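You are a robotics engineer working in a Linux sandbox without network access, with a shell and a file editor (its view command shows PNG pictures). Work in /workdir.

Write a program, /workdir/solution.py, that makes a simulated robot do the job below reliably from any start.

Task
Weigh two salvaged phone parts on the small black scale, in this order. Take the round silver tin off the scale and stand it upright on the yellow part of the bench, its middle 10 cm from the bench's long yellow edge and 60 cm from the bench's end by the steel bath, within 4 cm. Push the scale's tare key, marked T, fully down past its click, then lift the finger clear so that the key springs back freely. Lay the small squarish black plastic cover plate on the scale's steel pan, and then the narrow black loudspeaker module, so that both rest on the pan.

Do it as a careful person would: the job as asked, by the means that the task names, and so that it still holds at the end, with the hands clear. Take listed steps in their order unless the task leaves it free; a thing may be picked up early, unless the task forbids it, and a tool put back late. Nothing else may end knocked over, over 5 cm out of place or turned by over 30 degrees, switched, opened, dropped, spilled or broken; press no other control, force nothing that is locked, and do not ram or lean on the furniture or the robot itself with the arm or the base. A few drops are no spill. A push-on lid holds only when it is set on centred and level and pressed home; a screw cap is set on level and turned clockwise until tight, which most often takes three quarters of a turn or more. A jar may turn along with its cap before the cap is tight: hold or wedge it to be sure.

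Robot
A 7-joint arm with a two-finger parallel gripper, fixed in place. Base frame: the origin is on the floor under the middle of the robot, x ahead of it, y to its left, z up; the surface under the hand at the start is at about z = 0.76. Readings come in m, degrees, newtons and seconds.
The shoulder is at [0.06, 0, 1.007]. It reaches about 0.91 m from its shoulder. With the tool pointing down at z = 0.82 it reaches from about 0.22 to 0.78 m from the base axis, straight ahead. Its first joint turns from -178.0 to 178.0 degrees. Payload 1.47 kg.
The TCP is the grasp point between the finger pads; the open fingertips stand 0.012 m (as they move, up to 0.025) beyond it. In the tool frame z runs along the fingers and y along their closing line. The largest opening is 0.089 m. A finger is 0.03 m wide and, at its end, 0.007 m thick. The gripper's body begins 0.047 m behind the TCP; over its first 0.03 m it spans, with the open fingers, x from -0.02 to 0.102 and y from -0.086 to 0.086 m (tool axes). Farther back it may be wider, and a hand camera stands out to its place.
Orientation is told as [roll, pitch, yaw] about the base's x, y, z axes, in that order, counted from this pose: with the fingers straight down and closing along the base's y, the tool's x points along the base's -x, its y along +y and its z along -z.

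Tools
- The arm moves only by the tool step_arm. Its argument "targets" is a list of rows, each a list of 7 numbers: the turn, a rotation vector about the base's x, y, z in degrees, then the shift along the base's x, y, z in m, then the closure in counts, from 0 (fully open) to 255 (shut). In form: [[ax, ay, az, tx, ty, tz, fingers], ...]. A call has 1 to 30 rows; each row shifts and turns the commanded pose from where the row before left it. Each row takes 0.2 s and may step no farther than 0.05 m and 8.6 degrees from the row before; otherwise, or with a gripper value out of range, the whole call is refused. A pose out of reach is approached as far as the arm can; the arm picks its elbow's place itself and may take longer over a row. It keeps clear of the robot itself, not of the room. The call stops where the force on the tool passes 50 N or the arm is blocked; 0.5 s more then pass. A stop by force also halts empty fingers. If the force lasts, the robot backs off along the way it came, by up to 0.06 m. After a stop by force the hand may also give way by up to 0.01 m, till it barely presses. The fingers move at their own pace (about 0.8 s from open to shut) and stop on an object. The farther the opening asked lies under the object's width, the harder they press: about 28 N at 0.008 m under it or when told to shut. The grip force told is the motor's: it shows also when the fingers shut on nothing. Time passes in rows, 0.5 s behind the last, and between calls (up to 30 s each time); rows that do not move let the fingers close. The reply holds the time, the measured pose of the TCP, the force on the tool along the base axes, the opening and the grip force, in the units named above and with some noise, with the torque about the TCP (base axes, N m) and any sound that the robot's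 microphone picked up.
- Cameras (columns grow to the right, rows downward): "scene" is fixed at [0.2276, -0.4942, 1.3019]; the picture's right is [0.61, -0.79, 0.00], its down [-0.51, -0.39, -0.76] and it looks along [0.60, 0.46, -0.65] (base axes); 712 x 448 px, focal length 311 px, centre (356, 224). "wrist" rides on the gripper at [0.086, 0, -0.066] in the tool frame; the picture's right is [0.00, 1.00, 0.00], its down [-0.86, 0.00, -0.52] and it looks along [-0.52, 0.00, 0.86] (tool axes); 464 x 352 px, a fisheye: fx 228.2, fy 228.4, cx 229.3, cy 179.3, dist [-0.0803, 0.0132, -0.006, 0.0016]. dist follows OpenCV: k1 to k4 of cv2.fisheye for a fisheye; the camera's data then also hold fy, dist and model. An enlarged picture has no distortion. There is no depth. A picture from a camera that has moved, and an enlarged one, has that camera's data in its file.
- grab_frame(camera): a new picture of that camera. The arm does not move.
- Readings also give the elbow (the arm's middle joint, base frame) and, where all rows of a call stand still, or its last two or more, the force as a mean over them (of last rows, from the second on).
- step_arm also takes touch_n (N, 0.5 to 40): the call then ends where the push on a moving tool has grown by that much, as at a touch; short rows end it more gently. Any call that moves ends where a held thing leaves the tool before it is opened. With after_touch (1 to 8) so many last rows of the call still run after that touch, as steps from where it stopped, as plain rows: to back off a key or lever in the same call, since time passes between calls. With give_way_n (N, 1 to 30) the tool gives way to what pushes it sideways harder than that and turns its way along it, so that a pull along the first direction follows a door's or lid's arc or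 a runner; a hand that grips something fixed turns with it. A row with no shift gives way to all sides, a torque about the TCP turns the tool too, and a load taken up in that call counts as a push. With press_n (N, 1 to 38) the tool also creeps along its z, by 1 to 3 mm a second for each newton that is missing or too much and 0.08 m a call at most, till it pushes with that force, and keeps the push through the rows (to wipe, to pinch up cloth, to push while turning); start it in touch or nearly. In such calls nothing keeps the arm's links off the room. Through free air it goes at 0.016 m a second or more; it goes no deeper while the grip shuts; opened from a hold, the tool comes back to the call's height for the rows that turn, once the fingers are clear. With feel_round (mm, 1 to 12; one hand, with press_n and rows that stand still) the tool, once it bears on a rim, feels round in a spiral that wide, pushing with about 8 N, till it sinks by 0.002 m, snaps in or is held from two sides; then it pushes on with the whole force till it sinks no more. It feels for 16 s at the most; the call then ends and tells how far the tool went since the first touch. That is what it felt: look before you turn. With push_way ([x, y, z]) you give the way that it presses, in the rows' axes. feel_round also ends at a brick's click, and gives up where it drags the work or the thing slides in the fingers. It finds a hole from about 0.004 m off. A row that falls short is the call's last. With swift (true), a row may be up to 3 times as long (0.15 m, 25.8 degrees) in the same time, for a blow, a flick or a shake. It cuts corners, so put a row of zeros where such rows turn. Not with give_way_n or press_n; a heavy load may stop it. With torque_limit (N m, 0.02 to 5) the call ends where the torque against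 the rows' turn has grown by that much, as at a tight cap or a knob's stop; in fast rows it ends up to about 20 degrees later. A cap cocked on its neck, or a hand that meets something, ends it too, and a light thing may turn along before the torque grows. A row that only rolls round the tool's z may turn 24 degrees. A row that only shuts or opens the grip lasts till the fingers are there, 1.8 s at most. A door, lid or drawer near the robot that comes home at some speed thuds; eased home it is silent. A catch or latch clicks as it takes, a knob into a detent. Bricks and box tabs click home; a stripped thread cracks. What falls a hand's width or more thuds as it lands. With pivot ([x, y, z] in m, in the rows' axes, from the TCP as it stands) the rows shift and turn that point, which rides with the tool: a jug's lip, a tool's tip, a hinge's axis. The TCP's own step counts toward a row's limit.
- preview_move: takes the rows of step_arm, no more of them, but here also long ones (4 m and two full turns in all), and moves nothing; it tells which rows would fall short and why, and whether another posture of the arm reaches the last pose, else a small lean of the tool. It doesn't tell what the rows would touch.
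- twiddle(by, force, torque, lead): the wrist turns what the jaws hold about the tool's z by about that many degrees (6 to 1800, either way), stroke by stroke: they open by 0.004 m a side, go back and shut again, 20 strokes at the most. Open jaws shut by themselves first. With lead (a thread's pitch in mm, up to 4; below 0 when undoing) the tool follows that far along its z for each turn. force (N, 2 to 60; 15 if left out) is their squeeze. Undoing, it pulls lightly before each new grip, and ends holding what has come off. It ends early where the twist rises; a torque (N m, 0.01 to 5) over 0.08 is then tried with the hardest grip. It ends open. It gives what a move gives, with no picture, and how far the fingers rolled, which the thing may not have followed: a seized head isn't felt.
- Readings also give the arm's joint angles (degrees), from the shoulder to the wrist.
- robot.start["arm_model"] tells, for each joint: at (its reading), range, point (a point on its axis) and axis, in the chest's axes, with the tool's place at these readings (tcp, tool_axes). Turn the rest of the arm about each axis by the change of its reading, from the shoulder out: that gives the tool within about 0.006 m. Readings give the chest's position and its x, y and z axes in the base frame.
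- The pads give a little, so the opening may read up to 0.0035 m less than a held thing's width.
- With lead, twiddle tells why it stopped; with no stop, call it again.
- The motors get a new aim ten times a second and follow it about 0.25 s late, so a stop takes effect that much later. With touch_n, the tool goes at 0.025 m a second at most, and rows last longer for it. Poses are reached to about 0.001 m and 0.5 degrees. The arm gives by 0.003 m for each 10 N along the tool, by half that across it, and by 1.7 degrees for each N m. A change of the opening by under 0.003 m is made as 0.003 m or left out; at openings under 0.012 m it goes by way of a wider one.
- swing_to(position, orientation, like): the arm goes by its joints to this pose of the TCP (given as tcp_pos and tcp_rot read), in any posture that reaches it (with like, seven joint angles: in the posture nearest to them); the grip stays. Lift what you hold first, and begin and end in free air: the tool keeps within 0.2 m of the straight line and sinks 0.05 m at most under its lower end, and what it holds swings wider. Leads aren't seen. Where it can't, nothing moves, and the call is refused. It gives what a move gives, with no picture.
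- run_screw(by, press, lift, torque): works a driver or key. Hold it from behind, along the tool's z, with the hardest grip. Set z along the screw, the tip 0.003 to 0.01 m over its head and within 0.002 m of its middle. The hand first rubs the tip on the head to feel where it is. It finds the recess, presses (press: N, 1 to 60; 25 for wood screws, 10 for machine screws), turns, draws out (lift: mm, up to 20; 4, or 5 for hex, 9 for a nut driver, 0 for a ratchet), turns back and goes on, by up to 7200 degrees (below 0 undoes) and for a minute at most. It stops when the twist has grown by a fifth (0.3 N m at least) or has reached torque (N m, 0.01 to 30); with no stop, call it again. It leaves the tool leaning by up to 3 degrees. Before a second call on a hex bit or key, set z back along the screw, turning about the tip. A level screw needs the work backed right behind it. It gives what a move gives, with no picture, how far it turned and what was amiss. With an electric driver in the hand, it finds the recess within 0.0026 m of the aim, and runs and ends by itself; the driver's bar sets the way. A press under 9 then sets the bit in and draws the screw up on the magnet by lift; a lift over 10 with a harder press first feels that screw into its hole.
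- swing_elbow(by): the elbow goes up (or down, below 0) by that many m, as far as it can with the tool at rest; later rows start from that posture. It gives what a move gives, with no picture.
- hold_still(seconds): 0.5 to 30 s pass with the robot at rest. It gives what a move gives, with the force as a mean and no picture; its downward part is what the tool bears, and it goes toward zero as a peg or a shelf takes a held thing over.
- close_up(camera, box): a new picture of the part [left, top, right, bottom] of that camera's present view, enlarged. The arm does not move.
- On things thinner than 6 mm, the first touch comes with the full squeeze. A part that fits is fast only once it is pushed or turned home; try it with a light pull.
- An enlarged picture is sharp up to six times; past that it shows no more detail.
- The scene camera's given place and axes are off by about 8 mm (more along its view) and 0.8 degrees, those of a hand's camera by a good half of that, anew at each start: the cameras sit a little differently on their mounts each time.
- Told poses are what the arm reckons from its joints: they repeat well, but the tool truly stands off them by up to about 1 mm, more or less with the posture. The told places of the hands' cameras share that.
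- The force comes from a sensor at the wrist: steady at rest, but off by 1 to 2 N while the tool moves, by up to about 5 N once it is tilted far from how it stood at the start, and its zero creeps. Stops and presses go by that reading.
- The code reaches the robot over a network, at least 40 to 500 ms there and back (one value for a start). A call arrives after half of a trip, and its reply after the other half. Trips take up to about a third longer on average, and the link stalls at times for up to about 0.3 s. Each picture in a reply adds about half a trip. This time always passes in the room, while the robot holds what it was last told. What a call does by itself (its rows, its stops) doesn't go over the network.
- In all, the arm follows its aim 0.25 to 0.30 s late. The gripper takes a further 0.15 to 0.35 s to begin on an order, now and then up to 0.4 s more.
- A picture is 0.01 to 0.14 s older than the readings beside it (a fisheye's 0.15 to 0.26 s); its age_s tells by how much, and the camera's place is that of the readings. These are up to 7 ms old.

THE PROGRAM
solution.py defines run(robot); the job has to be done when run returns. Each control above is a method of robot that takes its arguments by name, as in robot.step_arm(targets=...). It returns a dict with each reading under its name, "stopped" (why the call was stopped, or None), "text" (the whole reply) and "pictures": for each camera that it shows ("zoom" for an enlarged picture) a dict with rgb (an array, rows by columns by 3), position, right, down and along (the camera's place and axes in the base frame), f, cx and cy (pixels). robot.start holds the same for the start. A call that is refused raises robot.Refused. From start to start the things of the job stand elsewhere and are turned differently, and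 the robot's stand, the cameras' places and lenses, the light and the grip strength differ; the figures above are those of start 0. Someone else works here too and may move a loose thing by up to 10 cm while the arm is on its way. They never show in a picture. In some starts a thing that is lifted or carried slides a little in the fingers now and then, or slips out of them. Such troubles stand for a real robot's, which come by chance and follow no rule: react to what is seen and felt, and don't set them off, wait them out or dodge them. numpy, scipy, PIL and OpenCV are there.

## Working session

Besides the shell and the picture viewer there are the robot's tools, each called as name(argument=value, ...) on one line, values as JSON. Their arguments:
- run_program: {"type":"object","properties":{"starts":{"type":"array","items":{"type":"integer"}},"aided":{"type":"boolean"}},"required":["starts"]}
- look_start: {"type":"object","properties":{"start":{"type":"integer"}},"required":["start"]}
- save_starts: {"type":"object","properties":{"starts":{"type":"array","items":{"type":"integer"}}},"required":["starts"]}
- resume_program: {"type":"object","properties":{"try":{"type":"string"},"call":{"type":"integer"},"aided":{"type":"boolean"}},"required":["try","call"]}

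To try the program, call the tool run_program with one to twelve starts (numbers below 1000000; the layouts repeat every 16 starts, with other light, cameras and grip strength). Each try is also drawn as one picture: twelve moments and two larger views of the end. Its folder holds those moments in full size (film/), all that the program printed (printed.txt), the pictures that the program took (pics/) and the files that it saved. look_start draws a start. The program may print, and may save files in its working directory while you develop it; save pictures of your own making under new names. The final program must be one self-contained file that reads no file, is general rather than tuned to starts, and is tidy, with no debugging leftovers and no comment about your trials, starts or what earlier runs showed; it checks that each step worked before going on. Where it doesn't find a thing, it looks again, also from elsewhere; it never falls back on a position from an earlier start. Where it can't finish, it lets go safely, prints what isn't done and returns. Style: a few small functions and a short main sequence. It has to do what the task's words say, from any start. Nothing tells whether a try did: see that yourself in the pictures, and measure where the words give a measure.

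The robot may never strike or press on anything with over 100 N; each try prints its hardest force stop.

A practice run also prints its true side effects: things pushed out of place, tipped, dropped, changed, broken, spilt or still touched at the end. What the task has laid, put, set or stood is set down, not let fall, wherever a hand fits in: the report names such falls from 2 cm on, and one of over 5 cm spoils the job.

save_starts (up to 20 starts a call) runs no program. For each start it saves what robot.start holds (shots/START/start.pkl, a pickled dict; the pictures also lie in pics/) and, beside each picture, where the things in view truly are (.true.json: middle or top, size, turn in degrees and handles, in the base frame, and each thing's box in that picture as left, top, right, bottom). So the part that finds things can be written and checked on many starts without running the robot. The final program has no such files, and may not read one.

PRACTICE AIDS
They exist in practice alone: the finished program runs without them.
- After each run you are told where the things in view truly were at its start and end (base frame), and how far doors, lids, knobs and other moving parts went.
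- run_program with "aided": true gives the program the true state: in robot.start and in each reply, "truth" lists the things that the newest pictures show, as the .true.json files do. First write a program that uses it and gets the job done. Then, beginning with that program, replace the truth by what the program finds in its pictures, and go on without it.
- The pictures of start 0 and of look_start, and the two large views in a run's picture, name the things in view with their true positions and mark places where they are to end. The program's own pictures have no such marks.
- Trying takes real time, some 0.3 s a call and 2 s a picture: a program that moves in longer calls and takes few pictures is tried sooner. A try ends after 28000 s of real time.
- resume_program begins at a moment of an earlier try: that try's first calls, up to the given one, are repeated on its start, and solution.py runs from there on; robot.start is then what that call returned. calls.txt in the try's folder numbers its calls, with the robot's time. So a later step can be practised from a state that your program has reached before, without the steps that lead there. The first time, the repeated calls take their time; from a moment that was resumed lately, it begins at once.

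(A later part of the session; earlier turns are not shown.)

View /workdir/o.png

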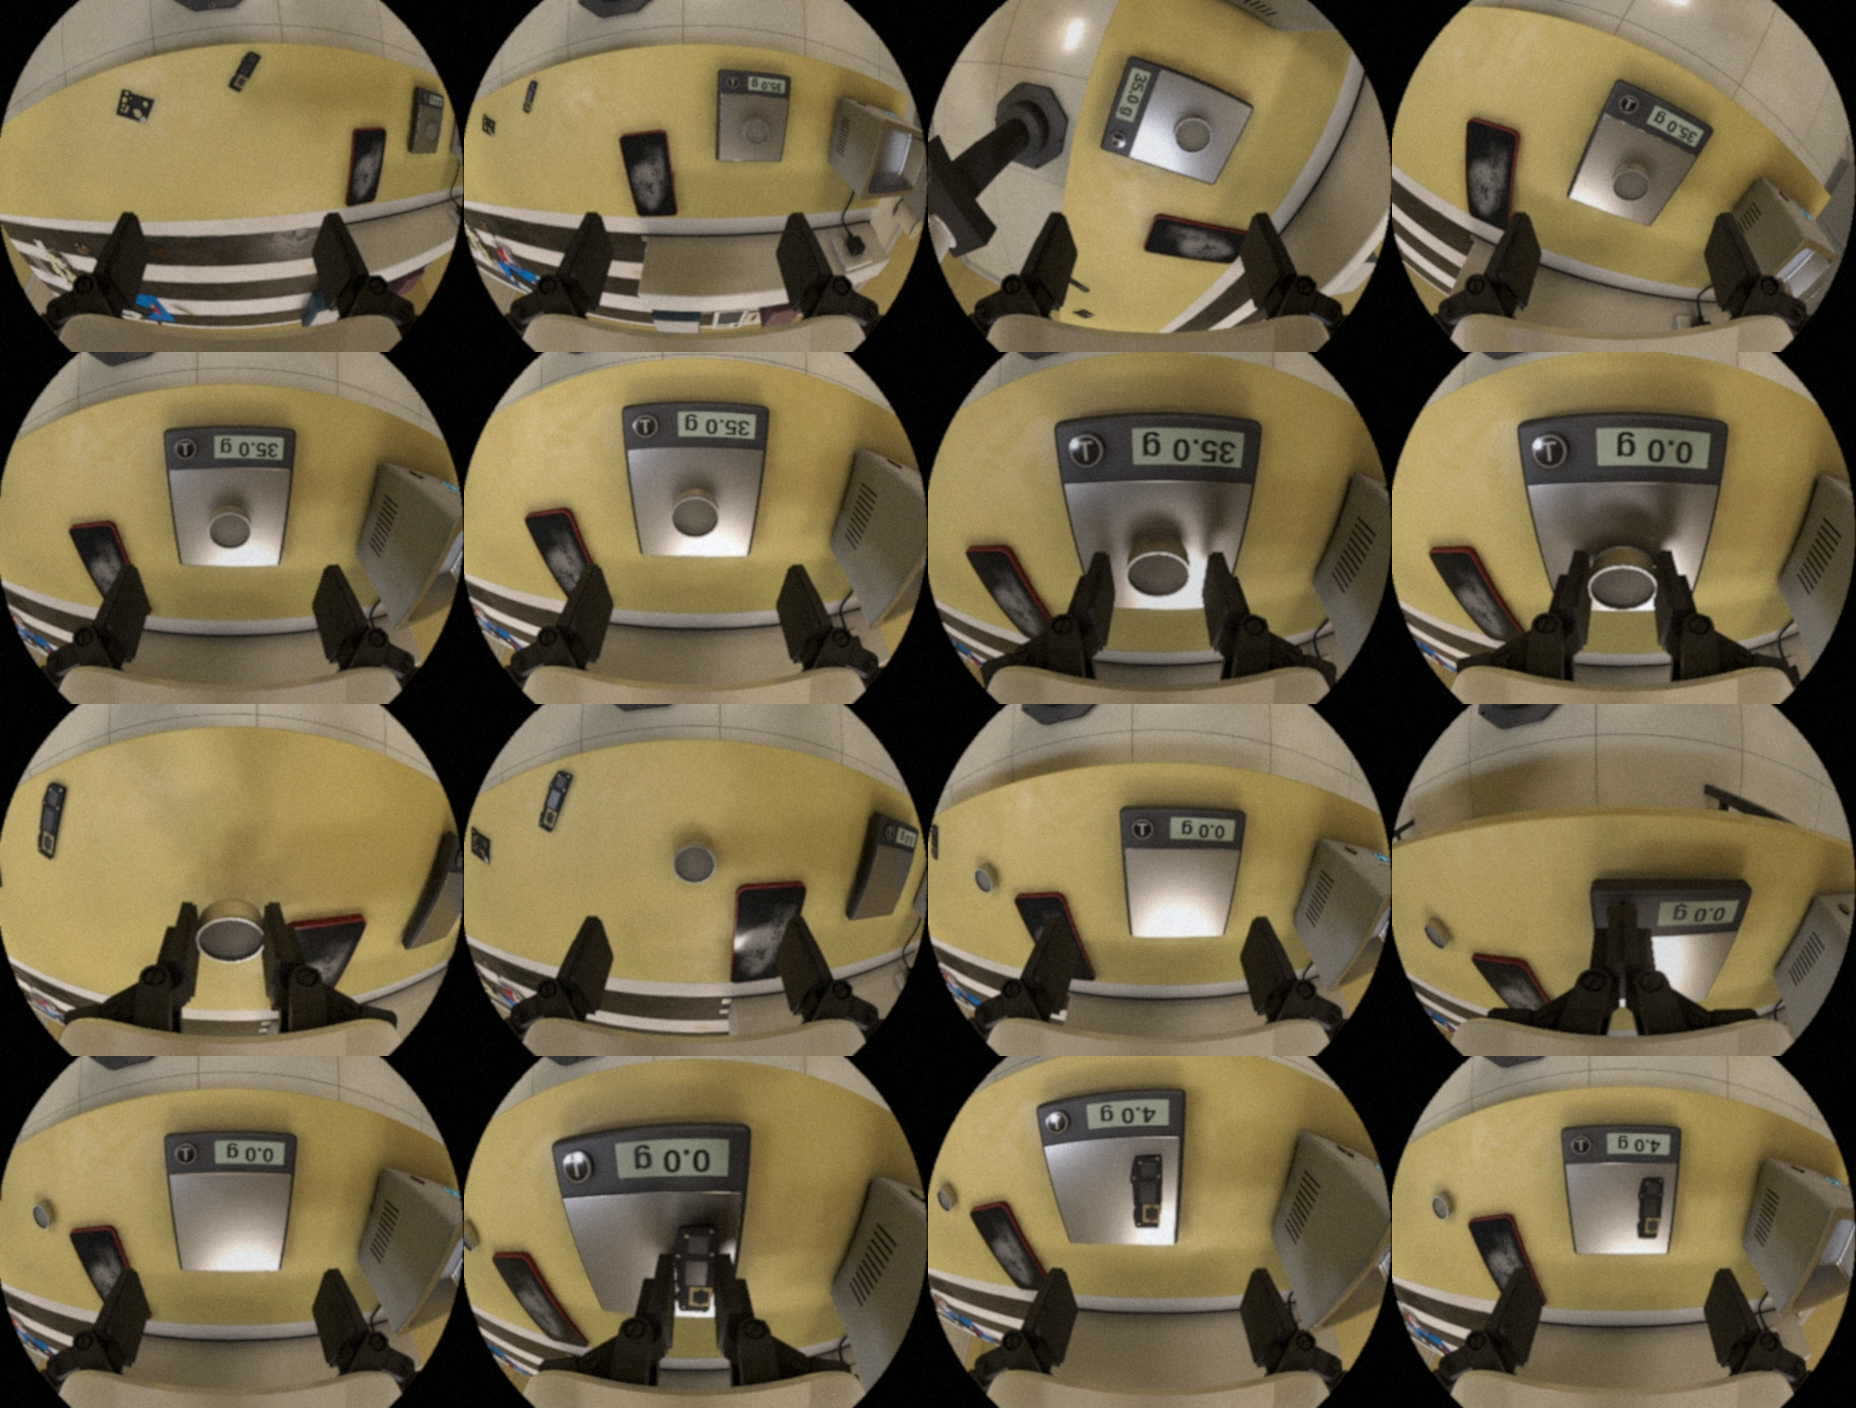

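run_program(starts=[0,1,3,4,5,6,8,9,11,14], aided=true)

```text
start 0: the program ran to its end; ended at 104 s after 72 calls; force stops 0; side effects: none; picture: runs/005_start0/film.png
truly, at the start (base frame, m): solder paste tin middle [0.484, 0.48, 0.789], turned 90.0 degrees; yellow bench top top [0.51, -0.3, 0.76], turned 90.0 degrees; tare key middle [0.421, 0.448, 0.781], slid to -0.0 (shut 0.0, open 0.002); main board cover middle [0.485, 0.111, 0.761], turned -134.0 degrees; scale pan top [0.484, 0.48, 0.782], turned 90.0 degrees; loudspeaker module middle [0.437, 0.383, 0.762], turned 89.0 degrees; red phone middle [0.57, 0.33, 0.764], turned 94.0 degrees; parts scale middle [0.47, 0.48, 0.771], turned -90.0 degrees; bath start key middle [0.421, 0.658, 0.792], slid to -0.0 (shut 0.0, open 0.002)
truly, at the end (base frame, m): solder paste tin middle [0.47, 0.25, 0.767], turned 89.0 degrees; yellow bench top top [0.51, -0.3, 0.76], turned 90.0 degrees; tare key middle [0.421, 0.448, 0.781], slid to -0.0 (shut 0.0, open 0.002); main board cover middle [0.502, 0.46, 0.783], turned -101.0 degrees; scale pan top [0.484, 0.48, 0.782], turned 90.0 degrees; loudspeaker module middle [0.478, 0.511, 0.784], turned 94.0 degrees; parts scale middle [0.47, 0.48, 0.771], turned -90.0 degrees; bath start key middle [0.421, 0.658, 0.792], slid to -0.0 (shut 0.0, open 0.002); red phone middle [0.57, 0.33, 0.764], turned 94.0 degrees; ultrasonic bath middle [0.48, 0.71, 0.818], turned -90.0 degrees; ultrasonic bath cord middle [0.62, 0.72, 0.772]; ultrasonic bath plug middle [0.688, 0.72, 0.845], turned -90.0 degrees; heat pad cord middle [0.852, 0.353, 0.771]; battery charger cord middle [0.873, 0.498, 0.77]
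truly, parts that move: tare key slides from 0 (shut) to 2 (open) mm: -0 at the start, -0 to -0 on the way, -0 at the end; bath start key slides from 0 (shut) to 2 (open) mm: -0 at the start, -0 to -0 on the way, -0 at the end
 o 0.0216 28.0 j [35.0, 24.3, 11.3, 111.9, -6.6, 44.2, -124.8] None []
LOOK held loudspeaker module [('solder pa', [0.47, 0.25, 0.767], 89.0, 0), ('main boar', [0.502, 0.46, 0.783], -101.0, 0), ('loudspeak', [0.437, 0.384, 0.792], 89.0, 0), ('parts sca', [0.47, 0.48, 0.771], -90.0, 0), ('red phone', [0.57, 0.33, 0.764], 94.0, 0)]
GO [0.476 0.511 0.815] 0.0 0 None
   93.3 [0.4764, 0.5113, 0.8151] [0.0, 0.0, 0.2] F [0.3, 0.3, 0.3] o 0.0216 28.1 j [42.5, 47.4, 12.5, 73.7, -10.6, 60.0, -123.9] None []
LOOK over [('solder pa', [0.47, 0.25, 0.767], 89.0, 0), ('main boar', [0.502, 0.46, 0.783], -101.0, 0), ('loudspeak', [0.479, 0.511, 0.791], 95.0, 1), ('parts sca', [0.47, 0.48, 0.771], -90.0, 0), ('red phone', [0.57, 0.33, 0.764], 94.0, 0)]
GO [0.476 0.511 0.813] 0.0 0 None
   94.7 [0.4761, 0.511, 0.8128] [0.0, 0.0, -0.3] F [0.1, 0.1, -0.1] o 0.0216 27.8 j [42.5, 47.5, 12.4, 74.0, -10.5, 59.6, -123.4] None []
DZ -0.012 {'touch_n': 2}
   97.0 [0.4763, 0.5115, 0.8082] [0.0, 0.0, -0.3] F [-0.1, -0.1, 0.6] o 0.0216 27.8 j [42.5, 48.0, 12.4, 74.0, -10.7, 59.2, -123.3] stopped in row 7: the force on the tool changed by as much as was asked; the commanded pose now lies on the row's line, as far along as the tool got ["stopped in row 7: the force on the tool changed by as much as was asked; the commanded pose now lies on the row's line, as far along as the tool got"]
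JAWS 0.029
   98.6 [0.4756, 0.5108, 0.808] [0.0, 0.0, -0.3] F [0.0, -0.1, 0.1] o 0.0284 0.0 j [42.5, 47.7, 12.4, 74.4, -10.7, 59.0, -123.3] None []
DZ 0.02 {}
   99.7 [0.4751, 0.5115, 0.828] [0.0, 0.0, -0.3] F [0.1, 0.3, 0.3] o 0.0284 0.0 j [42.4, 46.3, 12.8, 73.5, -10.5, 61.3, -123.4] None []
GO [0.476 0.511 0.87 ] 0.0 0 0.0887
   101.5 [0.4763, 0.5106, 0.8698] [0.1, -0.1, 0.1] F [0.0, 0.2, 0.0] o 0.0887 0.0 j [42.0, 43.7, 13.6, 71.1, -10.2, 66.3, -124.1] None []
LOOK placed [('solder pa', [0.47, 0.25, 0.767], 89.0, 0), ('main boar', [0.502, 0.46, 0.783], -101.0, 0), ('loudspeak', [0.478, 0.511, 0.784], 94.0, 0), ('parts sca', [0.47, 0.48, 0.771], -90.0, 0), ('red phone', [0.57, 0.33, 0.764], 94.0, 0)]
GO [0.47 0.48 0.9 ] 0.0 0 0.0887
   103.0 [0.4702, 0.4801, 0.9001] [0.0, 0.1, 0.1] F [0.1, 0.0, -0.1] o 0.0887 0.1 j [39.1, 35.9, 14.5, 78.9, -9.1, 66.4, -125.5] None []
LOOK end [('solder pa', [0.47, 0.25, 0.767], 89.0, 0), ('main boar', [0.502, 0.46, 0.783], -101.0, 0), ('loudspeak', [0.478, 0.511, 0.784], 94.0, 0), ('parts sca', [0.47, 0.48, 0.771], -90.0, 0), ('red phone', [0.57, 0.33, 0.764], 94.0, 0)]

start 1: the program ran to its end; ended at 109 s after 72 calls; force stops 0; side effects: none; picture: runs/005_start1/film.png
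truly, at the start (base frame, m): solder paste tin middle [0.074, 0.682, 0.789], turned 135.0 degrees; yellow bench top top [0.643, 0.148, 0.76], turned 135.0 degrees; main board cover middle [0.481, 0.323, 0.761], turned -81.0 degrees; scale pan top [0.074, 0.682, 0.782], turned 135.0 degrees; loudspeaker module middle [0.346, 0.534, 0.762], turned -81.0 degrees; display panel middle [0.691, 0.435, 0.761], turned 136.0 degrees; phone main board middle [0.836, 0.321, 0.761], turned 135.0 degrees; glue cap middle [0.821, 0.429, 0.779], turned -80.0 degrees
truly, at the end (base frame, m): solder paste tin middle [0.227, 0.509, 0.767], turned 135.0 degrees; yellow bench top top [0.643, 0.148, 0.76], turned 135.0 degrees; tare key middle [0.052, 0.615, 0.781], slid to -0.0 (shut 0.0, open 0.002); main board cover middle [0.093, 0.68, 0.783], turned 32.0 degrees; scale pan top [0.074, 0.682, 0.782], turned 135.0 degrees; loudspeaker module middle [0.047, 0.699, 0.784], turned -41.0 degrees; parts scale middle [0.064, 0.672, 0.771], turned -45.0 degrees; bath start key middle [-0.097, 0.763, 0.792], slid to -0.0 (shut 0.0, open 0.002); red phone middle [0.24, 0.636, 0.764], turned 139.0 degrees; ultrasonic bath middle [-0.092, 0.841, 0.818], turned -45.0 degrees; ultrasonic bath cord middle [0.0, 0.947, 0.772]; ultrasonic bath plug middle [0.048, 0.996, 0.845], turned -45.0 degrees; heat pad cord middle [0.424, 0.852, 0.771]
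truly, parts that move: tare key slides from 0 (shut) to 2 (open) mm: -0 at the start, -0 to -0 on the way, -0 at the end; bath start key slides from 0 (shut) to 2 (open) mm: -0 at the start, -0 to -0 on the way, -0 at the end; pull ring turns from -18 (shut) to 194 (open) degrees: -0.3 at the start, -0.3 to -0.3 on the way, -0.3 at the end
110.3] None []
LOOK held loudspeaker module [('solder pa', [0.227, 0.509, 0.767], 135.0, 0), ('main boar', [0.093, 0.68, 0.783], 32.0, 0), ('loudspeak', [0.347, 0.534, 0.792], -81.0, 0), ('red phone', [0.24, 0.636, 0.764], 139.0, 0), ('parts sca', [0.064, 0.672, 0.771], -45.0, 0)]
GO [0.0464 0.6983 0.815 ] 45.0 0 None
   98.6 [0.0474, 0.6975, 0.815] [0.0, -0.4, 45.0] F [0.0, -0.1, 0.3] o 0.0215 27.3 j [74.9, 61.8, 33.7, 54.2, -31.4, 71.3, -121.6] None []
LOOK over [('solder pa', [0.227, 0.509, 0.767], 135.0, 0), ('main boar', [0.093, 0.68, 0.783], 32.0, 0), ('loudspeak', [0.048, 0.698, 0.791], -41.0, 1), ('parts sca', [0.064, 0.672, 0.771], -45.0, 0), ('red phone', [0.24, 0.636, 0.764], 139.0, 0)]
GO [0.0464 0.6983 0.813 ] 45.0 0 None
   100.0 [0.0459, 0.6989, 0.8139] [0.3, 0.1, 45.0] F [0.4, 0.1, 0.3] o 0.0215 28.4 j [75.1, 62.5, 33.9, 53.1, -31.1, 71.7, -122.0] None []
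DZ -0.012 {'touch_n': 2}
   102.3 [0.0462, 0.6988, 0.8072] [0.3, 0.2, 45.0] F [0.2, 0.1, 0.6] o 0.0215 27.9 j [75.1, 62.9, 33.8, 53.3, -31.2, 71.1, -121.9] stopped in row 8: the force on the tool changed by as much as was asked; the commanded pose now lies on the row's line, as far along as the tool got ["stopped in row 8: the force on the tool changed by as much as was asked; the commanded pose now lies on the row's line, as far along as the tool got"]
JAWS 0.029
   103.7 [0.0462, 0.6988, 0.8072] [0.3, 0.2, 45.0] F [0.1, -0.1, 0.0] o 0.0285 0.0 j [75.1, 62.9, 33.8, 53.4, -31.2, 71.1, -121.9] None []
DZ 0.02 {}
   104.9 [0.0461, 0.6991, 0.8277] [0.3, 0.1, 45.0] F [0.2, -0.4, 0.3] o 0.0285 0.1 j [75.4, 61.7, 34.1, 52.1, -30.7, 73.3, -122.3] None []
GO [0.0464 0.6983 0.87  ] 45.0 0 0.0887
   106.7 [0.0463, 0.6978, 0.8691] [-0.2, 0.5, 45.0] F [0.3, -0.3, -0.1] o 0.0885 0.1 j [76.9, 60.4, 34.3, 46.7, -29.7, 79.8, -123.5] None []
LOOK placed [('solder pa', [0.227, 0.509, 0.767], 135.0, 0), ('main boar', [0.093, 0.68, 0.783], 32.0, 0), ('loudspeak', [0.047, 0.699, 0.784], -41.0, 0), ('parts sca', [0.064, 0.672, 0.771], -45.0, 0), ('red phone', [0.24, 0.636, 0.764], 139.0, 0)]
GO [0.0641 0.6721 0.9   ] 45.0 0 0.0887
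   108.4 [0.0639, 0.6722, 0.9003] [0.0, -0.3, 45.0] F [0.2, -0.6, 0.4] o 0.0885 0.0 j [69.9, 50.5, 36.5, 61.0, -28.4, 76.3, -122.7] None []
LOOK end [('solder pa', [0.227, 0.509, 0.767], 135.0, 0), ('main boar', [0.093, 0.68, 0.783], 32.0, 0), ('loudspeak', [0.047, 0.699, 0.784], -41.0, 0), ('parts sca', [0.064, 0.672, 0.771], -45.0, 0), ('red phone', [0.24, 0.636, 0.764], 139.0, 0)]

start 3: the program ran to its end; ended at 90 s after 72 calls; force stops 0; side effects: none; picture: runs/005_start3/film.png
truly, at the start (base frame, m): solder paste tin middle [0.074, 0.682, 0.789], turned 135.0 degrees; yellow bench top top [0.643, 0.148, 0.76], turned 135.0 degrees; tare key middle [0.052, 0.614, 0.781], slid to -0.0 (shut 0.0, open 0.002); main board cover middle [0.379, 0.492, 0.761], turned -19.0 degrees; scale pan top [0.074, 0.682, 0.782], turned 135.0 degrees; loudspeaker module middle [0.371, 0.633, 0.762], turned 26.0 degrees; parts scale middle [0.064, 0.672, 0.771], turned -45.0 degrees; red phone middle [0.24, 0.636, 0.764], turned 139.0 degrees
truly, at the end (base frame, m): solder paste tin middle [0.226, 0.508, 0.767], turned 135.0 degrees; yellow bench top top [0.643, 0.148, 0.76], turned 135.0 degrees; tare key middle [0.052, 0.615, 0.781], slid to -0.0 (shut 0.0, open 0.002); main board cover middle [0.093, 0.68, 0.783], turned 32.0 degrees; scale pan top [0.074, 0.682, 0.782], turned 135.0 degrees; loudspeaker module middle [0.051, 0.659, 0.784], turned 48.0 degrees; parts scale middle [0.064, 0.672, 0.771], turned -45.0 degrees; bath start key middle [-0.097, 0.763, 0.792], slid to -0.0 (shut 0.0, open 0.002); red phone middle [0.24, 0.636, 0.764], turned 139.0 degrees; ultrasonic bath middle [-0.092, 0.841, 0.818], turned -45.0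 degrees; ultrasonic bath cord middle [0.0, 0.947, 0.772]; ultrasonic bath plug middle [0.048, 0.996, 0.845], turned -45.0 degrees; heat pad cord middle [0.424, 0.852, 0.771]
truly, parts that move: tare key slides from 0 (shut) to 2 (open) mm: -0 at the start, -0 to -0 on the way, -0 at the end; bath start key slides from 0 (shut) to 2 (open) mm: -0 at the start, -0 to -0 on the way, -0 at the end
.7, 50.4, 12.9, 69.7, -143.1] None []
LOOK held loudspeaker module [('solder pa', [0.226, 0.508, 0.767], 135.0, 0), ('main boar', [0.093, 0.68, 0.783], 32.0, 0), ('loudspeak', [0.37, 0.631, 0.792], 25.0, 0), ('red phone', [0.24, 0.636, 0.764], 139.0, 0), ('parts sca', [0.064, 0.672, 0.771], -45.0, 0)]
GO [0.0521 0.6601 0.8106] 45.0 0 None
   82.0 [0.0524, 0.6594, 0.8101] [-0.1, -0.2, 44.9] F [0.4, 0.2, -0.1] o 0.0604 28.0 j [95.6, 47.3, -7.3, 74.1, 6.0, 58.9, -137.3] None []
LOOK over [('solder pa', [0.226, 0.508, 0.767], 135.0, 0), ('main boar', [0.093, 0.68, 0.783], 32.0, 0), ('loudspeak', [0.052, 0.658, 0.791], 48.0, 0), ('parts sca', [0.064, 0.672, 0.771], -45.0, 0), ('red phone', [0.24, 0.636, 0.764], 139.0, 0)]
GO [0.0521 0.6601 0.8086] 45.0 0 None
   82.9 [0.0513, 0.6601, 0.8084] [0.0, 0.4, 44.9] F [-0.1, 0.2, 0.1] o 0.0604 27.6 j [95.3, 47.9, -6.9, 73.3, 6.3, 59.5, -137.5] None []
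DZ -0.012 {'touch_n': 2}
   85.0 [0.0514, 0.6606, 0.8034] [0.0, 0.4, 44.9] F [-0.2, -0.2, 0.6] o 0.0604 28.0 j [95.2, 48.3, -6.7, 73.4, 6.2, 58.9, -137.5] stopped in row 8: the force on the tool changed by as much as was asked; the commanded pose now lies on the row's line, as far along as the tool got ["stopped in row 8: the force on the tool changed by as much as was asked; the commanded pose now lies on the row's line, as far along as the tool got"]
JAWS 0.069
   86.0 [0.0514, 0.6606, 0.8033] [0.0, 0.4, 44.9] F [-0.1, -0.1, 0.1] o 0.0693 0.0 j [95.2, 48.3, -6.7, 73.4, 6.2, 58.9, -137.5] None []
DZ 0.02 {}
   86.9 [0.0516, 0.6599, 0.823] [-0.2, 0.2, 44.9] F [0.4, -0.1, -0.2] o 0.0693 0.1 j [95.1, 46.7, -6.6, 72.9, 5.5, 61.0, -137.1] None []
GO [0.0521 0.6601 0.87  ] 45.0 0 0.0887
   88.4 [0.0518, 0.66, 0.8702] [-0.2, 0.2, 45.0] F [0.0, 0.0, 0.2] o 0.0888 0.0 j [94.6, 43.7, -6.0, 69.9, 4.5, 66.8, -136.5] None []
LOOK placed [('solder pa', [0.226, 0.508, 0.767], 135.0, 0), ('main boar', [0.093, 0.68, 0.783], 32.0, 0), ('loudspeak', [0.051, 0.659, 0.784], 48.0, 0), ('parts sca', [0.064, 0.672, 0.771], -45.0, 0), ('red phone', [0.24, 0.636, 0.764], 139.0, 0)]
GO [0.0641 0.6721 0.9   ] 45.0 0 0.0887
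   89.5 [0.0637, 0.6725, 0.8997] [0.3, 0.1, 45.0] F [-0.3, 0.0, 0.4] o 0.0888 0.0 j [92.7, 45.6, -5.5, 61.8, 4.4, 72.5, -137.4] None []
LOOK end [('solder pa', [0.226, 0.508, 0.767], 135.0, 0), ('main boar', [0.093, 0.68, 0.783], 32.0, 0), ('loudspeak', [0.051, 0.659, 0.784], 48.0, 0), ('parts sca', [0.064, 0.672, 0.771], -45.0, 0), ('red phone', [0.24, 0.636, 0.764], 139.0, 0)]

start 4: the program ran to its end; ended at 131 s after 97 calls; force stops 0; side effects: none; picture: runs/005_start4/film.png
truly, at the start (base frame, m): solder paste tin middle [0.484, 0.48, 0.789], turned 90.0 degrees; yellow bench top top [0.51, -0.3, 0.76], turned 90.0 degrees; tare key middle [0.421, 0.448, 0.781], slid to -0.0 (shut 0.0, open 0.002); main board cover middle [0.41, 0.094, 0.761], turned -54.0 degrees; scale pan top [0.484, 0.48, 0.782], turned 90.0 degrees; loudspeaker module middle [0.515, 0.19, 0.762], turned 137.0 degrees
truly, at the end (base frame, m): solder paste tin middle [0.488, 0.517, 0.789], turned 91.0 degrees; yellow bench top top [0.51, -0.3, 0.76], turned 90.0 degrees; tare key middle [0.421, 0.448, 0.781], slid to -0.0 (shut 0.0, open 0.002); main board cover middle [0.495, 0.466, 0.783], turned -13.0 degrees; scale pan top [0.484, 0.48, 0.782], turned 90.0 degrees; loudspeaker module middle [0.454, 0.48, 0.784], turned -176.0 degrees; parts scale middle [0.47, 0.48, 0.771], turned -90.0 degrees; bath start key middle [0.421, 0.658, 0.792], slid to -0.0 (shut 0.0, open 0.002); red phone middle [0.57, 0.33, 0.764], turned 94.0 degrees; ultrasonic bath middle [0.48, 0.71, 0.818], turned -90.0 degrees; ultrasonic bath cord middle [0.62, 0.72, 0.772]; ultrasonic bath plug middle [0.688, 0.72, 0.845], turned -90.0 degrees; heat pad plug middle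 [0.772, 0.36, 0.845], turned 90.0 degrees; heat pad cord middle [0.852, 0.353, 0.771]; battery charger cord middle [0.873, 0.498, 0.77]
truly, parts that move: tare key slides from 0 (shut) to 2 (open) mm: -0 at the start, -0 to -0 on the way, -0 at the end; bath start key slides from 0 (shut) to 2 (open) mm: -0 at the start, -0 to -0 on the way, -0 at the end
.6, 19.5, -25.6, 122.4, 13.0, 40.7, -119.4] None []
LOOK held loudspeaker module [('solder pa', [0.488, 0.517, 0.789], 91.0, 0), ('main boar', [0.495, 0.466, 0.783], -13.0, 0), ('loudspeak', [0.516, 0.19, 0.791], 137.0, 0), ('red phone', [0.57, 0.33, 0.764], 94.0, 0), ('parts sca', [0.47, 0.48, 0.771], -90.0, 0)]
GO [0.453  0.48   0.8106] 0.0 0 None
   121.4 [0.4534, 0.4803, 0.8097] [-0.4, -0.1, -0.1] F [-0.6, 0.1, 0.2] o 0.0604 27.9 j [58.1, 39.5, -9.4, 87.8, 7.0, 53.4, -133.3] None []
LOOK over [('solder pa', [0.488, 0.517, 0.789], 91.0, 0), ('main boar', [0.495, 0.466, 0.783], -13.0, 0), ('loudspeak', [0.454, 0.481, 0.79], -176.0, 0), ('parts sca', [0.47, 0.48, 0.771], -90.0, 0), ('red phone', [0.57, 0.33, 0.764], 94.0, 0)]
GO [0.453  0.48   0.8086] 0.0 0 None
   122.6 [0.4533, 0.48, 0.8092] [0.1, 0.0, -0.1] F [0.1, 0.4, -0.3] o 0.0604 28.3 j [57.8, 39.2, -9.2, 88.4, 7.4, 52.8, -133.6] None []
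DZ -0.012 {'touch_n': 2}
   124.8 [0.4536, 0.4793, 0.8036] [0.1, 0.0, -0.1] F [-0.7, 0.1, 0.5] o 0.0604 27.7 j [57.7, 39.7, -9.0, 88.6, 7.3, 52.2, -133.6] stopped in row 8: the force on the tool changed by as much as was asked; the commanded pose now lies on the row's line, as far along as the tool got ["stopped in row 8: the force on the tool changed by as much as was asked; the commanded pose now lies on the row's line, as far along as the tool got"]
JAWS 0.069
   126.1 [0.4536, 0.4793, 0.8036] [0.1, 0.0, -0.1] F [-0.6, -0.2, 0.3] o 0.0692 0.2 j [57.7, 39.7, -9.0, 88.6, 7.3, 52.2, -133.6] None []
DZ 0.02 {}
   127.8 [0.4543, 0.4792, 0.8231] [0.1, 0.0, -0.2] F [-0.4, -0.3, 0.0] o 0.0692 0.1 j [57.5, 38.1, -8.9, 87.8, 6.8, 54.5, -133.3] None []
GO [0.453 0.48  0.87 ] 0.0 0 0.0887
   129.6 [0.4514, 0.4809, 0.8705] [0.2, -0.1, 0.3] F [-0.7, -0.1, 0.2] o 0.0888 0.1 j [57.3, 34.4, -8.5, 85.7, 5.5, 60.1, -132.7] None []
LOOK placed [('solder pa', [0.488, 0.517, 0.789], 91.0, 0), ('main boar', [0.495, 0.466, 0.783], -13.0, 0), ('loudspeak', [0.454, 0.48, 0.784], -176.0, 0), ('parts sca', [0.47, 0.48, 0.771], -90.0, 0), ('red phone', [0.57, 0.33, 0.764], 94.0, 0)]
GO [0.47 0.48 0.9 ] 0.0 0 0.0887
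   131.0 [0.4707, 0.4792, 0.9001] [0.1, 0.0, -0.1] F [-0.4, 0.3, 0.0] o 0.0888 0.1 j [55.5, 35.1, -8.4, 79.4, 5.4, 65.7, -133.5] None []
LOOK end [('solder pa', [0.488, 0.517, 0.789], 91.0, 0), ('main boar', [0.495, 0.466, 0.783], -13.0, 0), ('loudspeak', [0.454, 0.48, 0.784], -176.0, 0), ('parts sca', [0.47, 0.48, 0.771], -90.0, 0), ('red phone', [0.57, 0.33, 0.764], 94.0, 0)]

start 5: the program ran to its end; ended at 130 s after 97 calls; force stops 0; side effects: none; picture: runs/005_start5/film.png
truly, at the start (base frame, m): solder paste tin middle [0.109, 0.717, 0.789], turned 135.0 degrees; yellow bench top top [0.679, 0.184, 0.76], turned 135.0 degrees; tare key middle [0.087, 0.65, 0.781], slid to -0.0 (shut 0.0, open 0.002); main board cover middle [0.395, 0.374, 0.761], turned 162.0 degrees; scale pan top [0.109, 0.717, 0.782], turned 135.0 degrees; loudspeaker module middle [0.292, 0.583, 0.762], turned 25.0 degrees; parts scale middle [0.099, 0.707, 0.771], turned -45.0 degrees; red phone middle [0.276, 0.672, 0.764], turned 139.0 degrees
truly, at the end (base frame, m): solder paste tin middle [0.262, 0.545, 0.767], turned 135.0 degrees; yellow bench top top [0.679, 0.184, 0.76], turned 135.0 degrees; tare key middle [0.087, 0.65, 0.781], slid to -0.0 (shut 0.0, open 0.002); main board cover middle [0.127, 0.716, 0.783], turned -149.0 degrees; scale pan top [0.109, 0.717, 0.782], turned 135.0 degrees; loudspeaker module middle [0.307, 0.565, 0.762], turned 22.0 degrees; parts scale middle [0.099, 0.707, 0.771], turned -45.0 degrees; bath start key middle [-0.061, 0.798, 0.792], slid to -0.0 (shut 0.0, open 0.002); red phone middle [0.285, 0.644, 0.764], turned 144.0 degrees; ultrasonic bath middle [-0.057, 0.877, 0.818], turned -45.0 degrees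; ultrasonic bath cord middle [0.036, 0.983, 0.772]; ultrasonic bath plug middle [0.084, 1.031, 0.845], turned -45.0 degrees; heat pad cord middle [0.459, 0.887, 0.771]
truly, parts that move: tare key slides from 0 (shut) to 2 (open) mm: -0 at the start, -0 to -0 on the way, -0 at the end; bath start key slides from 0 (shut) to 2 (open) mm: -0 at the start, -0 to -0 on the way, -0 at the end
0 j [69.1, 38.3, -0.5, 94.8, -7.3, 42.6, -126.4] stopped in row 6: the force on the tool changed by as much as was asked; the commanded pose now lies on the row's line, as far along as the tool got ["stopped in row 6: the force on the tool changed by as much as was asked; the commanded pose now lies on the row's line, as far along as the tool got"]
DZ 0.0022 {}
   118.2 [0.3001, 0.573, 0.7896] [-0.1, -7.0, 20.3] F [0.0, -0.5, -0.3] o 0.0737 0.1 j [69.1, 38.1, -0.5, 94.8, -7.3, 42.9, -126.4] None []
JAWS 0.040999999999999995
   119.7 [0.2997, 0.5749, 0.7939] [0.4, -7.1, 20.3] F [0.1, 0.5, 4.5] o 0.0413 1.4 j [69.0, 37.7, -0.3, 94.7, -7.1, 42.8, -126.6] None []
DZ 0.03 {}
   120.8 [0.2998, 0.5719, 0.8198] [-0.1, -7.0, 20.3] F [0.1, -0.7, -0.2] o 0.041 0.1 j [68.7, 35.0, 0.1, 94.4, -7.4, 46.2, -126.7] None []
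LOOK held loudspeaker module [('solder pa', [0.262, 0.545, 0.767], 135.0, 0), ('main boar', [0.127, 0.716, 0.783], -149.0, 0), ('loudspeak', [0.307, 0.565, 0.762], 22.0, 0), ('red phone', [0.285, 0.644, 0.764], 144.0, 0), ('parts sca', [0.099, 0.707, 0.771], -45.0, 0)]
GO [0.0853 0.6933 0.8123] 45.0 7 None
   124.4 [0.0851, 0.6932, 0.8118] [-0.2, -6.8, 44.8] F [0.1, -1.0, -0.1] o 0.041 0.1 j [84.5, 51.3, 7.7, 68.1, -13.0, 56.8, -129.0] None []
LOOK over [('solder pa', [0.262, 0.545, 0.767], 135.0, 0), ('main boar', [0.127, 0.716, 0.783], -149.0, 0), ('loudspeak', [0.307, 0.565, 0.762], 22.0, 0), ('parts sca', [0.099, 0.707, 0.771], -45.0, 0), ('red phone', [0.285, 0.644, 0.764], 144.0, 0)]
JAWS 0.0887
   126.4 [0.0855, 0.693, 0.8119] [-0.1, -6.8, 44.8] F [0.3, -0.8, 0.1] o 0.0885 0.1 j [84.4, 51.2, 7.7, 68.2, -13.0, 56.7, -129.0] None []
DZ 0.06 {}
   127.8 [0.0851, 0.6932, 0.8721] [0.1, -7.0, 44.8] F [-0.2, -0.8, 0.3] o 0.0885 0.1 j [84.0, 47.2, 8.9, 65.3, -12.8, 63.4, -129.7] None []
LOOK lost [('solder pa', [0.262, 0.545, 0.767], 135.0, 0), ('main boar', [0.127, 0.716, 0.783], -149.0, 0), ('loudspeak', [0.307, 0.565, 0.762], 22.0, 0), ('parts sca', [0.099, 0.707, 0.771], -45.0, 0), ('red phone', [0.285, 0.644, 0.764], 144.0, 0)]
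GO [0.0991 0.7071 0.9   ] 45.0 3 0.0887
   129.2 [0.0986, 0.7073, 0.8993] [-0.1, -3.0, 44.9] F [0.4, -0.3, 0.0] o 0.0885 0.1 j [83.5, 56.4, 9.9, 44.0, -10.6, 78.1, -134.0] None []
LOOK end [('solder pa', [0.262, 0.545, 0.767], 135.0, 0), ('main boar', [0.127, 0.716, 0.783], -149.0, 0), ('loudspeak', [0.307, 0.565, 0.762], 22.0, 0), ('parts sca', [0.099, 0.707, 0.771], -45.0, 0), ('red phone', [0.285, 0.644, 0.764], 144.0, 0)]

start 6: the program ran to its end; ended at 170 s after 136 calls; force stops 0; side effects: none; picture: runs/005_start6/film.png
truly, at the start (base frame, m): solder paste tin middle [0.484, 0.48, 0.789], turned 90.0 degrees; yellow bench top top [0.51, -0.3, 0.76], turned 90.0 degrees; tare key middle [0.421, 0.448, 0.781], slid to -0.0 (shut 0.0, open 0.002); main board cover middle [0.629, 0.052, 0.761], turned 175.0 degrees; scale pan top [0.484, 0.48, 0.782], turned 90.0 degrees; loudspeaker module middle [0.608, 0.42, 0.762], turned 97.0 degrees; red phone middle [0.57, 0.33, 0.764], turned 94.0 degrees; parts scale middle [0.47, 0.48, 0.771], turned -90.0 degrees; heat pad plug middle [0.772, 0.36, 0.845], turned 90.0 degrees
truly, at the end (base frame, m): solder paste tin middle [0.484, 0.48, 0.789], turned 90.0 degrees; tare key middle [0.421, 0.448, 0.781], slid to -0.0 (shut 0.0, open 0.002); main board cover middle [0.502, 0.413, 0.772], turned 170.0 degrees; scale pan top [0.484, 0.48, 0.782], turned 90.0 degrees; loudspeaker module middle [0.608, 0.42, 0.762], turned 97.0 degrees; parts scale middle [0.47, 0.48, 0.771], turned -90.0 degrees; red phone middle [0.57, 0.33, 0.764], turned 94.0 degrees; heat pad plug middle [0.772, 0.36, 0.845], turned 90.0 degrees; battery charger plug middle [0.772, 0.5, 0.845], turned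 90.0 degrees; ultrasonic bath middle [0.48, 0.71, 0.818], turned -90.0 degrees; ultrasonic bath cord middle [0.62, 0.72, 0.772]; ultrasonic bath plug middle [0.688, 0.72, 0.845], turned -90.0 degrees; soldering station plug middle [0.772, 0.65, 0.845], turned 90.0 degrees; heat pad cord middle [0.852, 0.353, 0.771]; battery charger cord middle [0.873, 0.498, 0.77]; soldering station cord middle [0.833, 0.643, 0.774]
truly, parts that move: tare key slides from 0 (shut) to 2 (open) mm: -0 at the start, -0 to -0 on the way, -0 at the end; bath start key slides from 0 (shut) to 2 (open) mm: -0 at the start, -0 to -0 on the way, -0 at the end; pull ring turns from -18 (shut) to 194 (open) degrees: -0.3 at the start, -0.3 to -0.3 on the way, -0.3 at the end
] [0.7, -0.4, 0.2] F [0.0, -0.1, -0.4] o 0.0328 0.0 j [175.1, -76.5, -92.2, 80.3, -76.6, 89.4, -105.1] None []
JAWS 0.0010000000000000009
   162.8 [0.5308, 0.4157, 0.8473] [0.7, -0.4, 0.2] F [-0.1, -0.1, -0.2] o 0.0 22.9 j [175.1, -76.5, -92.2, 80.3, -76.6, 89.4, -105.1] None []
DZ 0.03 {}
   164.0 [0.5324, 0.4145, 0.8775] [0.7, -0.4, 0.2] F [0.2, -0.5, -0.1] o 0.0 23.2 j [175.5, -75.5, -89.0, 78.4, -76.2, 93.0, -105.7] None []
LOOK held loudspeaker module [('solder pa', [0.484, 0.48, 0.789], 90.0, 0), ('main boar', [0.502, 0.413, 0.772], 170.0, 29), ('loudspeak', [0.608, 0.42, 0.762], 97.0, 0), ('parts sca', [0.47, 0.48, 0.771], -90.0, 0), ('red phone', [0.57, 0.33, 0.764], 94.0, 0)]
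GO [0.476 0.511 0.815] 0.0 0 None
   165.2 [0.5324, 0.4144, 0.8773] [0.7, -0.4, 0.2] F [0.2, -0.3, 0.0] o 0.0 22.9 j [175.5, -75.5, -89.0, 78.4, -76.2, 93.0, -105.7] None ['out of reach, approached as far as the arm can: row 1 (row 1: joint 1 at its end (1 is at the shoulder); short by 0.02 m and 1.0 degrees)']
LOOK over [('solder pa', [0.484, 0.48, 0.789], 90.0, 0), ('main boar', [0.502, 0.413, 0.772], 170.0, 29), ('loudspeak', [0.608, 0.42, 0.762], 97.0, 0), ('parts sca', [0.47, 0.48, 0.771], -90.0, 0), ('red phone', [0.57, 0.33, 0.764], 94.0, 0)]
JAWS 0.0887
   167.5 [0.5324, 0.4144, 0.8773] [0.7, -0.4, 0.2] F [0.1, -0.3, 0.0] o 0.0884 0.1 j [175.5, -75.5, -89.0, 78.4, -76.2, 93.0, -105.7] None []
DZ 0.06 {}
   168.4 [0.5328, 0.4138, 0.8876] [1.1, -0.7, -0.3] F [-0.1, -0.4, -0.4] o 0.0884 0.0 j [175.2, -74.7, -88.4, 78.4, -75.7, 93.3, -105.4] None ['out of reach, approached as far as the arm can: row 1 (row 1: joint 1 at its end (1 is at the shoulder); short by 0.01 m and 0.0 degrees)']
LOOK lost [('solder pa', [0.484, 0.48, 0.789], 90.0, 0), ('main boar', [0.502, 0.413, 0.772], 170.0, 29), ('loudspeak', [0.608, 0.42, 0.762], 97.0, 0), ('parts sca', [0.47, 0.48, 0.771], -90.0, 0), ('red phone', [0.57, 0.33, 0.764], 94.0, 0)]
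GO [0.47 0.48 0.9 ] 0.0 0 0.0887
   169.6 [0.5329, 0.4137, 0.8878] [1.0, -0.7, -0.3] F [0.1, 0.1, -0.3] o 0.0884 0.0 j [175.2, -73.4, -89.9, 78.3, -74.1, 92.2, -105.6] None ['out of reach, approached as far as the arm can: row 1 (row 1: joint 1 at its end (1 is at the shoulder); short by 0.022 m and 1.0 degrees)']
LOOK end [('solder pa', [0.484, 0.48, 0.789], 90.0, 0), ('main boar', [0.502, 0.413, 0.772], 170.0, 29), ('loudspeak', [0.608, 0.42, 0.762], 97.0, 0), ('parts sca', [0.47, 0.48, 0.771], -90.0, 0), ('red phone', [0.57, 0.33, 0.764], 94.0, 0)]

start 8: the program ran to its end; ended at 117 s after 72 calls; force stops 0; side effects: none; picture: runs/005_start8/film.png
truly, at the start (base frame, m): solder paste tin middle [0.038, 0.717, 0.789], turned 135.0 degrees; yellow bench top top [0.608, 0.184, 0.76], turned 135.0 degrees; tare key middle [0.016, 0.65, 0.781], slid to -0.0 (shut 0.0, open 0.002); main board cover middle [0.461, 0.39, 0.761], turned -3.0 degrees; scale pan top [0.038, 0.717, 0.782], turned 135.0 degrees; loudspeaker module middle [0.266, 0.596, 0.762], turned -54.0 degrees
truly, at the end (base frame, m): solder paste tin middle [0.191, 0.544, 0.767], turned 135.0 degrees; yellow bench top top [0.608, 0.184, 0.76], turned 135.0 degrees; tare key middle [0.016, 0.65, 0.781], slid to -0.0 (shut 0.0, open 0.002); main board cover middle [0.055, 0.715, 0.783], turned 32.0 degrees; scale pan top [0.038, 0.717, 0.782], turned 135.0 degrees; loudspeaker module middle [0.009, 0.733, 0.784], turned -41.0 degrees; parts scale middle [0.028, 0.707, 0.771], turned -45.0 degrees; bath start key middle [-0.132, 0.798, 0.792], slid to -0.0 (shut 0.0, open 0.002); red phone middle [0.205, 0.672, 0.764], turned 139.0 degrees; ultrasonic bath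 middle [-0.127, 0.877, 0.818], turned -45.0 degrees; ultrasonic bath cord middle [-0.035, 0.983, 0.772]; ultrasonic bath plug middle [0.013, 1.031, 0.845], turned -45.0 degrees
truly, parts that move: tare key slides from 0 (shut) to 2 (open) mm: -0 at the start, -0 to -0 on the way, -0 at the end; bath start key slides from 0 (shut) to 2 (open) mm: -0 at the start, -0 to -0 on the way, -0 at the end
 loudspeaker module [('solder pa', [0.191, 0.544, 0.767], 135.0, 0), ('main boar', [0.055, 0.715, 0.783], 32.0, 0), ('loudspeak', [0.266, 0.595, 0.792], -54.0, 0), ('red phone', [0.205, 0.672, 0.764], 139.0, 0), ('parts sca', [0.028, 0.707, 0.771], -45.0, 0)]
GO [0.008  0.7308 0.8168] 45.0 8 None
   106.0 [0.008, 0.7303, 0.8173] [0.0, -8.2, 44.9] F [0.4, -0.4, 0.2] o 0.0216 27.9 j [105.6, 64.9, -23.2, 45.6, 15.8, 66.8, -134.3] None []
LOOK over [('solder pa', [0.191, 0.544, 0.767], 135.0, 0), ('main boar', [0.055, 0.715, 0.783], 32.0, 0), ('loudspeak', [0.009, 0.732, 0.792], -41.0, 0), ('parts sca', [0.028, 0.707, 0.771], -45.0, 0), ('red phone', [0.205, 0.672, 0.764], 139.0, 0)]
GO [0.008  0.7308 0.8148] 45.0 8 None
   107.6 [0.0067, 0.7314, 0.8151] [0.0, -8.3, 44.9] F [0.4, -0.6, 0.5] o 0.0216 27.7 j [105.5, 65.4, -23.1, 45.1, 15.8, 66.7, -134.2] None []
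DZ -0.012 {'touch_n': 2}
   109.8 [0.0069, 0.7309, 0.8093] [0.0, -8.2, 44.9] F [0.5, -0.3, 0.4] o 0.0216 27.9 j [105.5, 65.7, -22.9, 45.4, 15.7, 66.2, -134.2] stopped in row 7: the force on the tool changed by as much as was asked; the commanded pose now lies on the row's line, as far along as the tool got ["stopped in row 7: the force on the tool changed by as much as was asked; the commanded pose now lies on the row's line, as far along as the tool got"]
JAWS 0.029
   111.6 [0.0069, 0.7309, 0.8093] [0.0, -8.2, 44.9] F [0.6, -0.4, 0.4] o 0.0283 0.0 j [105.5, 65.7, -22.9, 45.4, 15.7, 66.2, -134.2] None []
DZ 0.02 {}
   112.8 [0.0068, 0.7305, 0.8286] [0.0, -8.2, 44.9] F [0.4, -0.2, 0.3] o 0.0283 0.1 j [105.3, 64.3, -22.8, 44.6, 15.2, 68.2, -134.1] None []
GO [0.0104 0.7333 0.87  ] 45.0 11 0.0887
   114.6 [0.0108, 0.7338, 0.8704] [-0.1, -10.7, 45.4] F [0.5, -0.4, 0.2] o 0.0889 0.1 j [105.6, 61.4, -23.3, 43.6, 13.0, 70.3, -133.9] None []
LOOK placed [('solder pa', [0.191, 0.544, 0.767], 135.0, 0), ('main boar', [0.055, 0.715, 0.783], 32.0, 0), ('loudspeak', [0.009, 0.733, 0.784], -41.0, 0), ('parts sca', [0.028, 0.707, 0.771], -45.0, 0), ('red phone', [0.205, 0.672, 0.764], 139.0, 0)]
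GO [0.0281 0.7071 0.9   ] 45.0 4 0.0887
   116.4 [0.0275, 0.7066, 0.9007] [0.0, -4.4, 45.0] F [0.3, -0.5, 0.1] o 0.0889 0.1 j [103.0, 55.5, -21.2, 47.5, 14.6, 76.2, -137.1] None []
LOOK end [('solder pa', [0.191, 0.544, 0.767], 135.0, 0), ('main boar', [0.055, 0.715, 0.783], 32.0, 0), ('loudspeak', [0.009, 0.733, 0.784], -41.0, 0), ('parts sca', [0.028, 0.707, 0.771], -45.0, 0), ('red phone', [0.205, 0.672, 0.764], 139.0, 0)]

start 9: the program ran to its end; ended at 143 s after 97 calls; force stops 0; side effects: none; picture: runs/005_start9/film.png
truly, at the start (base frame, m): solder paste tin middle [0.484, 0.48, 0.789], turned 90.0 degrees; yellow bench top top [0.51, -0.3, 0.76], turned 90.0 degrees; tare key middle [0.421, 0.448, 0.781], slid to -0.0 (shut 0.0, open 0.002); main board cover middle [0.581, 0.057, 0.761], turned -65.0 degrees; scale pan top [0.484, 0.48, 0.782], turned 90.0 degrees; loudspeaker module middle [0.601, 0.511, 0.762], turned 132.0 degrees; red phone middle [0.57, 0.33, 0.764], turned 94.0 degrees; parts scale middle [0.47, 0.48, 0.771], turned -90.0 degrees
truly, at the end (base frame, m): solder paste tin middle [0.471, 0.279, 0.767], turned 59.0 degrees; yellow bench top top [0.51, -0.3, 0.76], turned 90.0 degrees; tare key middle [0.421, 0.449, 0.781], slid to -0.0 (shut 0.0, open 0.002); main board cover middle [0.495, 0.466, 0.783], turned -14.0 degrees; scale pan top [0.484, 0.481, 0.782], turned 90.0 degrees; loudspeaker module middle [0.478, 0.512, 0.784], turned 95.0 degrees; parts scale middle [0.47, 0.481, 0.771], turned -90.0 degrees; bath start key middle [0.421, 0.658, 0.792], slid to -0.0 (shut 0.0, open 0.002); red phone middle [0.571, 0.329, 0.764], turned 95.0 degrees; ultrasonic bath middle [0.48,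 0.71, 0.818], turned -90.0 degrees; ultrasonic bath cord middle [0.62, 0.72, 0.772]; ultrasonic bath plug middle [0.688, 0.72, 0.845], turned -90.0 degrees
truly, parts that move: tare key slides from 0 (shut) to 2 (open) mm: -0 at the start, -0 to -0 on the way, -0 at the end; bath start key slides from 0 (shut) to 2 (open) mm: -0 at the start, -0 to -0 on the way, -0 at the end
 48.7, -15.3, 62.2, -168.6] None []
LOOK held loudspeaker module [('solder pa', [0.471, 0.279, 0.767], 59.0, 0), ('main boar', [0.495, 0.466, 0.783], -14.0, 0), ('loudspeak', [0.6, 0.511, 0.792], 132.0, 1), ('parts sca', [0.47, 0.481, 0.771], -90.0, 0), ('red phone', [0.571, 0.329, 0.764], 95.0, 0)]
GO [0.4725 0.511  0.8168] 0.0 8 None
   131.5 [0.4723, 0.5112, 0.8179] [0.0, -8.1, 0.0] F [-0.1, -0.3, 0.0] o 0.0216 22.6 j [47.7, 42.2, 7.0, 82.9, -14.4, 51.0, -118.6] None []
LOOK over [('solder pa', [0.471, 0.279, 0.767], 59.0, 0), ('main boar', [0.495, 0.466, 0.783], -14.0, 0), ('loudspeak', [0.477, 0.512, 0.791], 95.0, 3), ('parts sca', [0.47, 0.481, 0.771], -90.0, 0), ('red phone', [0.571, 0.329, 0.764], 95.0, 0)]
GO [0.4725 0.511  0.8148] 0.0 8 None
   133.1 [0.4725, 0.5112, 0.8142] [0.0, -8.1, 0.0] F [0.0, -0.5, -0.2] o 0.0216 23.2 j [47.7, 42.5, 7.0, 83.0, -14.5, 50.6, -118.6] None []
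DZ -0.012 {'touch_n': 2}
   135.6 [0.4726, 0.5109, 0.8095] [0.0, -8.2, 0.1] F [0.3, -0.2, 1.1] o 0.0216 22.9 j [47.7, 43.0, 7.0, 83.1, -14.7, 50.1, -118.5] stopped in row 8: the force on the tool changed by as much as was asked; the commanded pose now lies on the row's line, as far along as the tool got ["stopped in row 8: the force on the tool changed by as much as was asked; the commanded pose now lies on the row's line, as far along as the tool got"]
JAWS 0.029
   137.4 [0.4726, 0.5109, 0.8095] [0.0, -8.2, 0.1] F [-0.1, -0.3, 0.1] o 0.0283 0.0 j [47.6, 43.0, 7.0, 83.1, -14.7, 50.0, -118.5] None []
DZ 0.02 {}
   138.7 [0.4728, 0.5109, 0.8294] [0.0, -8.2, 0.1] F [-0.1, -0.7, 0.0] o 0.0283 0.0 j [47.4, 41.3, 7.4, 82.5, -14.4, 52.3, -118.9] None []
GO [0.476 0.511 0.87 ] 0.0 0 0.0887
   140.5 [0.4755, 0.511, 0.8705] [0.2, 0.3, -0.1] F [0.2, -0.1, 0.0] o 0.0889 0.0 j [43.4, 43.5, 11.3, 70.8, -8.0, 66.4, -125.0] None []
LOOK placed [('solder pa', [0.471, 0.279, 0.767], 59.0, 0), ('main boar', [0.495, 0.466, 0.783], -14.0, 0), ('loudspeak', [0.478, 0.512, 0.784], 95.0, 0), ('parts sca', [0.47, 0.481, 0.771], -90.0, 0), ('red phone', [0.571, 0.329, 0.764], 95.0, 0)]
GO [0.47 0.48 0.9 ] 0.0 0 0.0887
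   142.3 [0.4704, 0.4796, 0.8989] [-0.2, 0.0, 0.0] F [0.1, -0.1, -0.4] o 0.0889 0.1 j [41.0, 35.7, 11.8, 79.1, -7.6, 66.2, -126.2] None []
LOOK end [('solder pa', [0.471, 0.279, 0.767], 59.0, 0), ('main boar', [0.495, 0.466, 0.783], -14.0, 0), ('loudspeak', [0.478, 0.512, 0.784], 95.0, 0), ('parts sca', [0.47, 0.481, 0.771], -90.0, 0), ('red phone', [0.571, 0.329, 0.764], 95.0, 0)]

start 11: the program ran to its end; ended at 96 s after 72 calls; force stops 0; side effects: none; picture: runs/005_start11/film.png
truly, at the start (base frame, m): solder paste tin middle [0.484, 0.48, 0.789], turned 90.0 degrees; yellow bench top top [0.51, -0.3, 0.76], turned 90.0 degrees; tare key middle [0.421, 0.448, 0.781], slid to -0.0 (shut 0.0, open 0.002); main board cover middle [0.638, 0.007, 0.761], turned 128.0 degrees; scale pan top [0.484, 0.48, 0.782], turned 90.0 degrees; loudspeaker module middle [0.599, 0.195, 0.762], turned -13.0 degrees; red phone middle [0.57, 0.33, 0.764], turned 94.0 degrees; parts scale middle [0.47, 0.48, 0.771], turned -90.0 degrees
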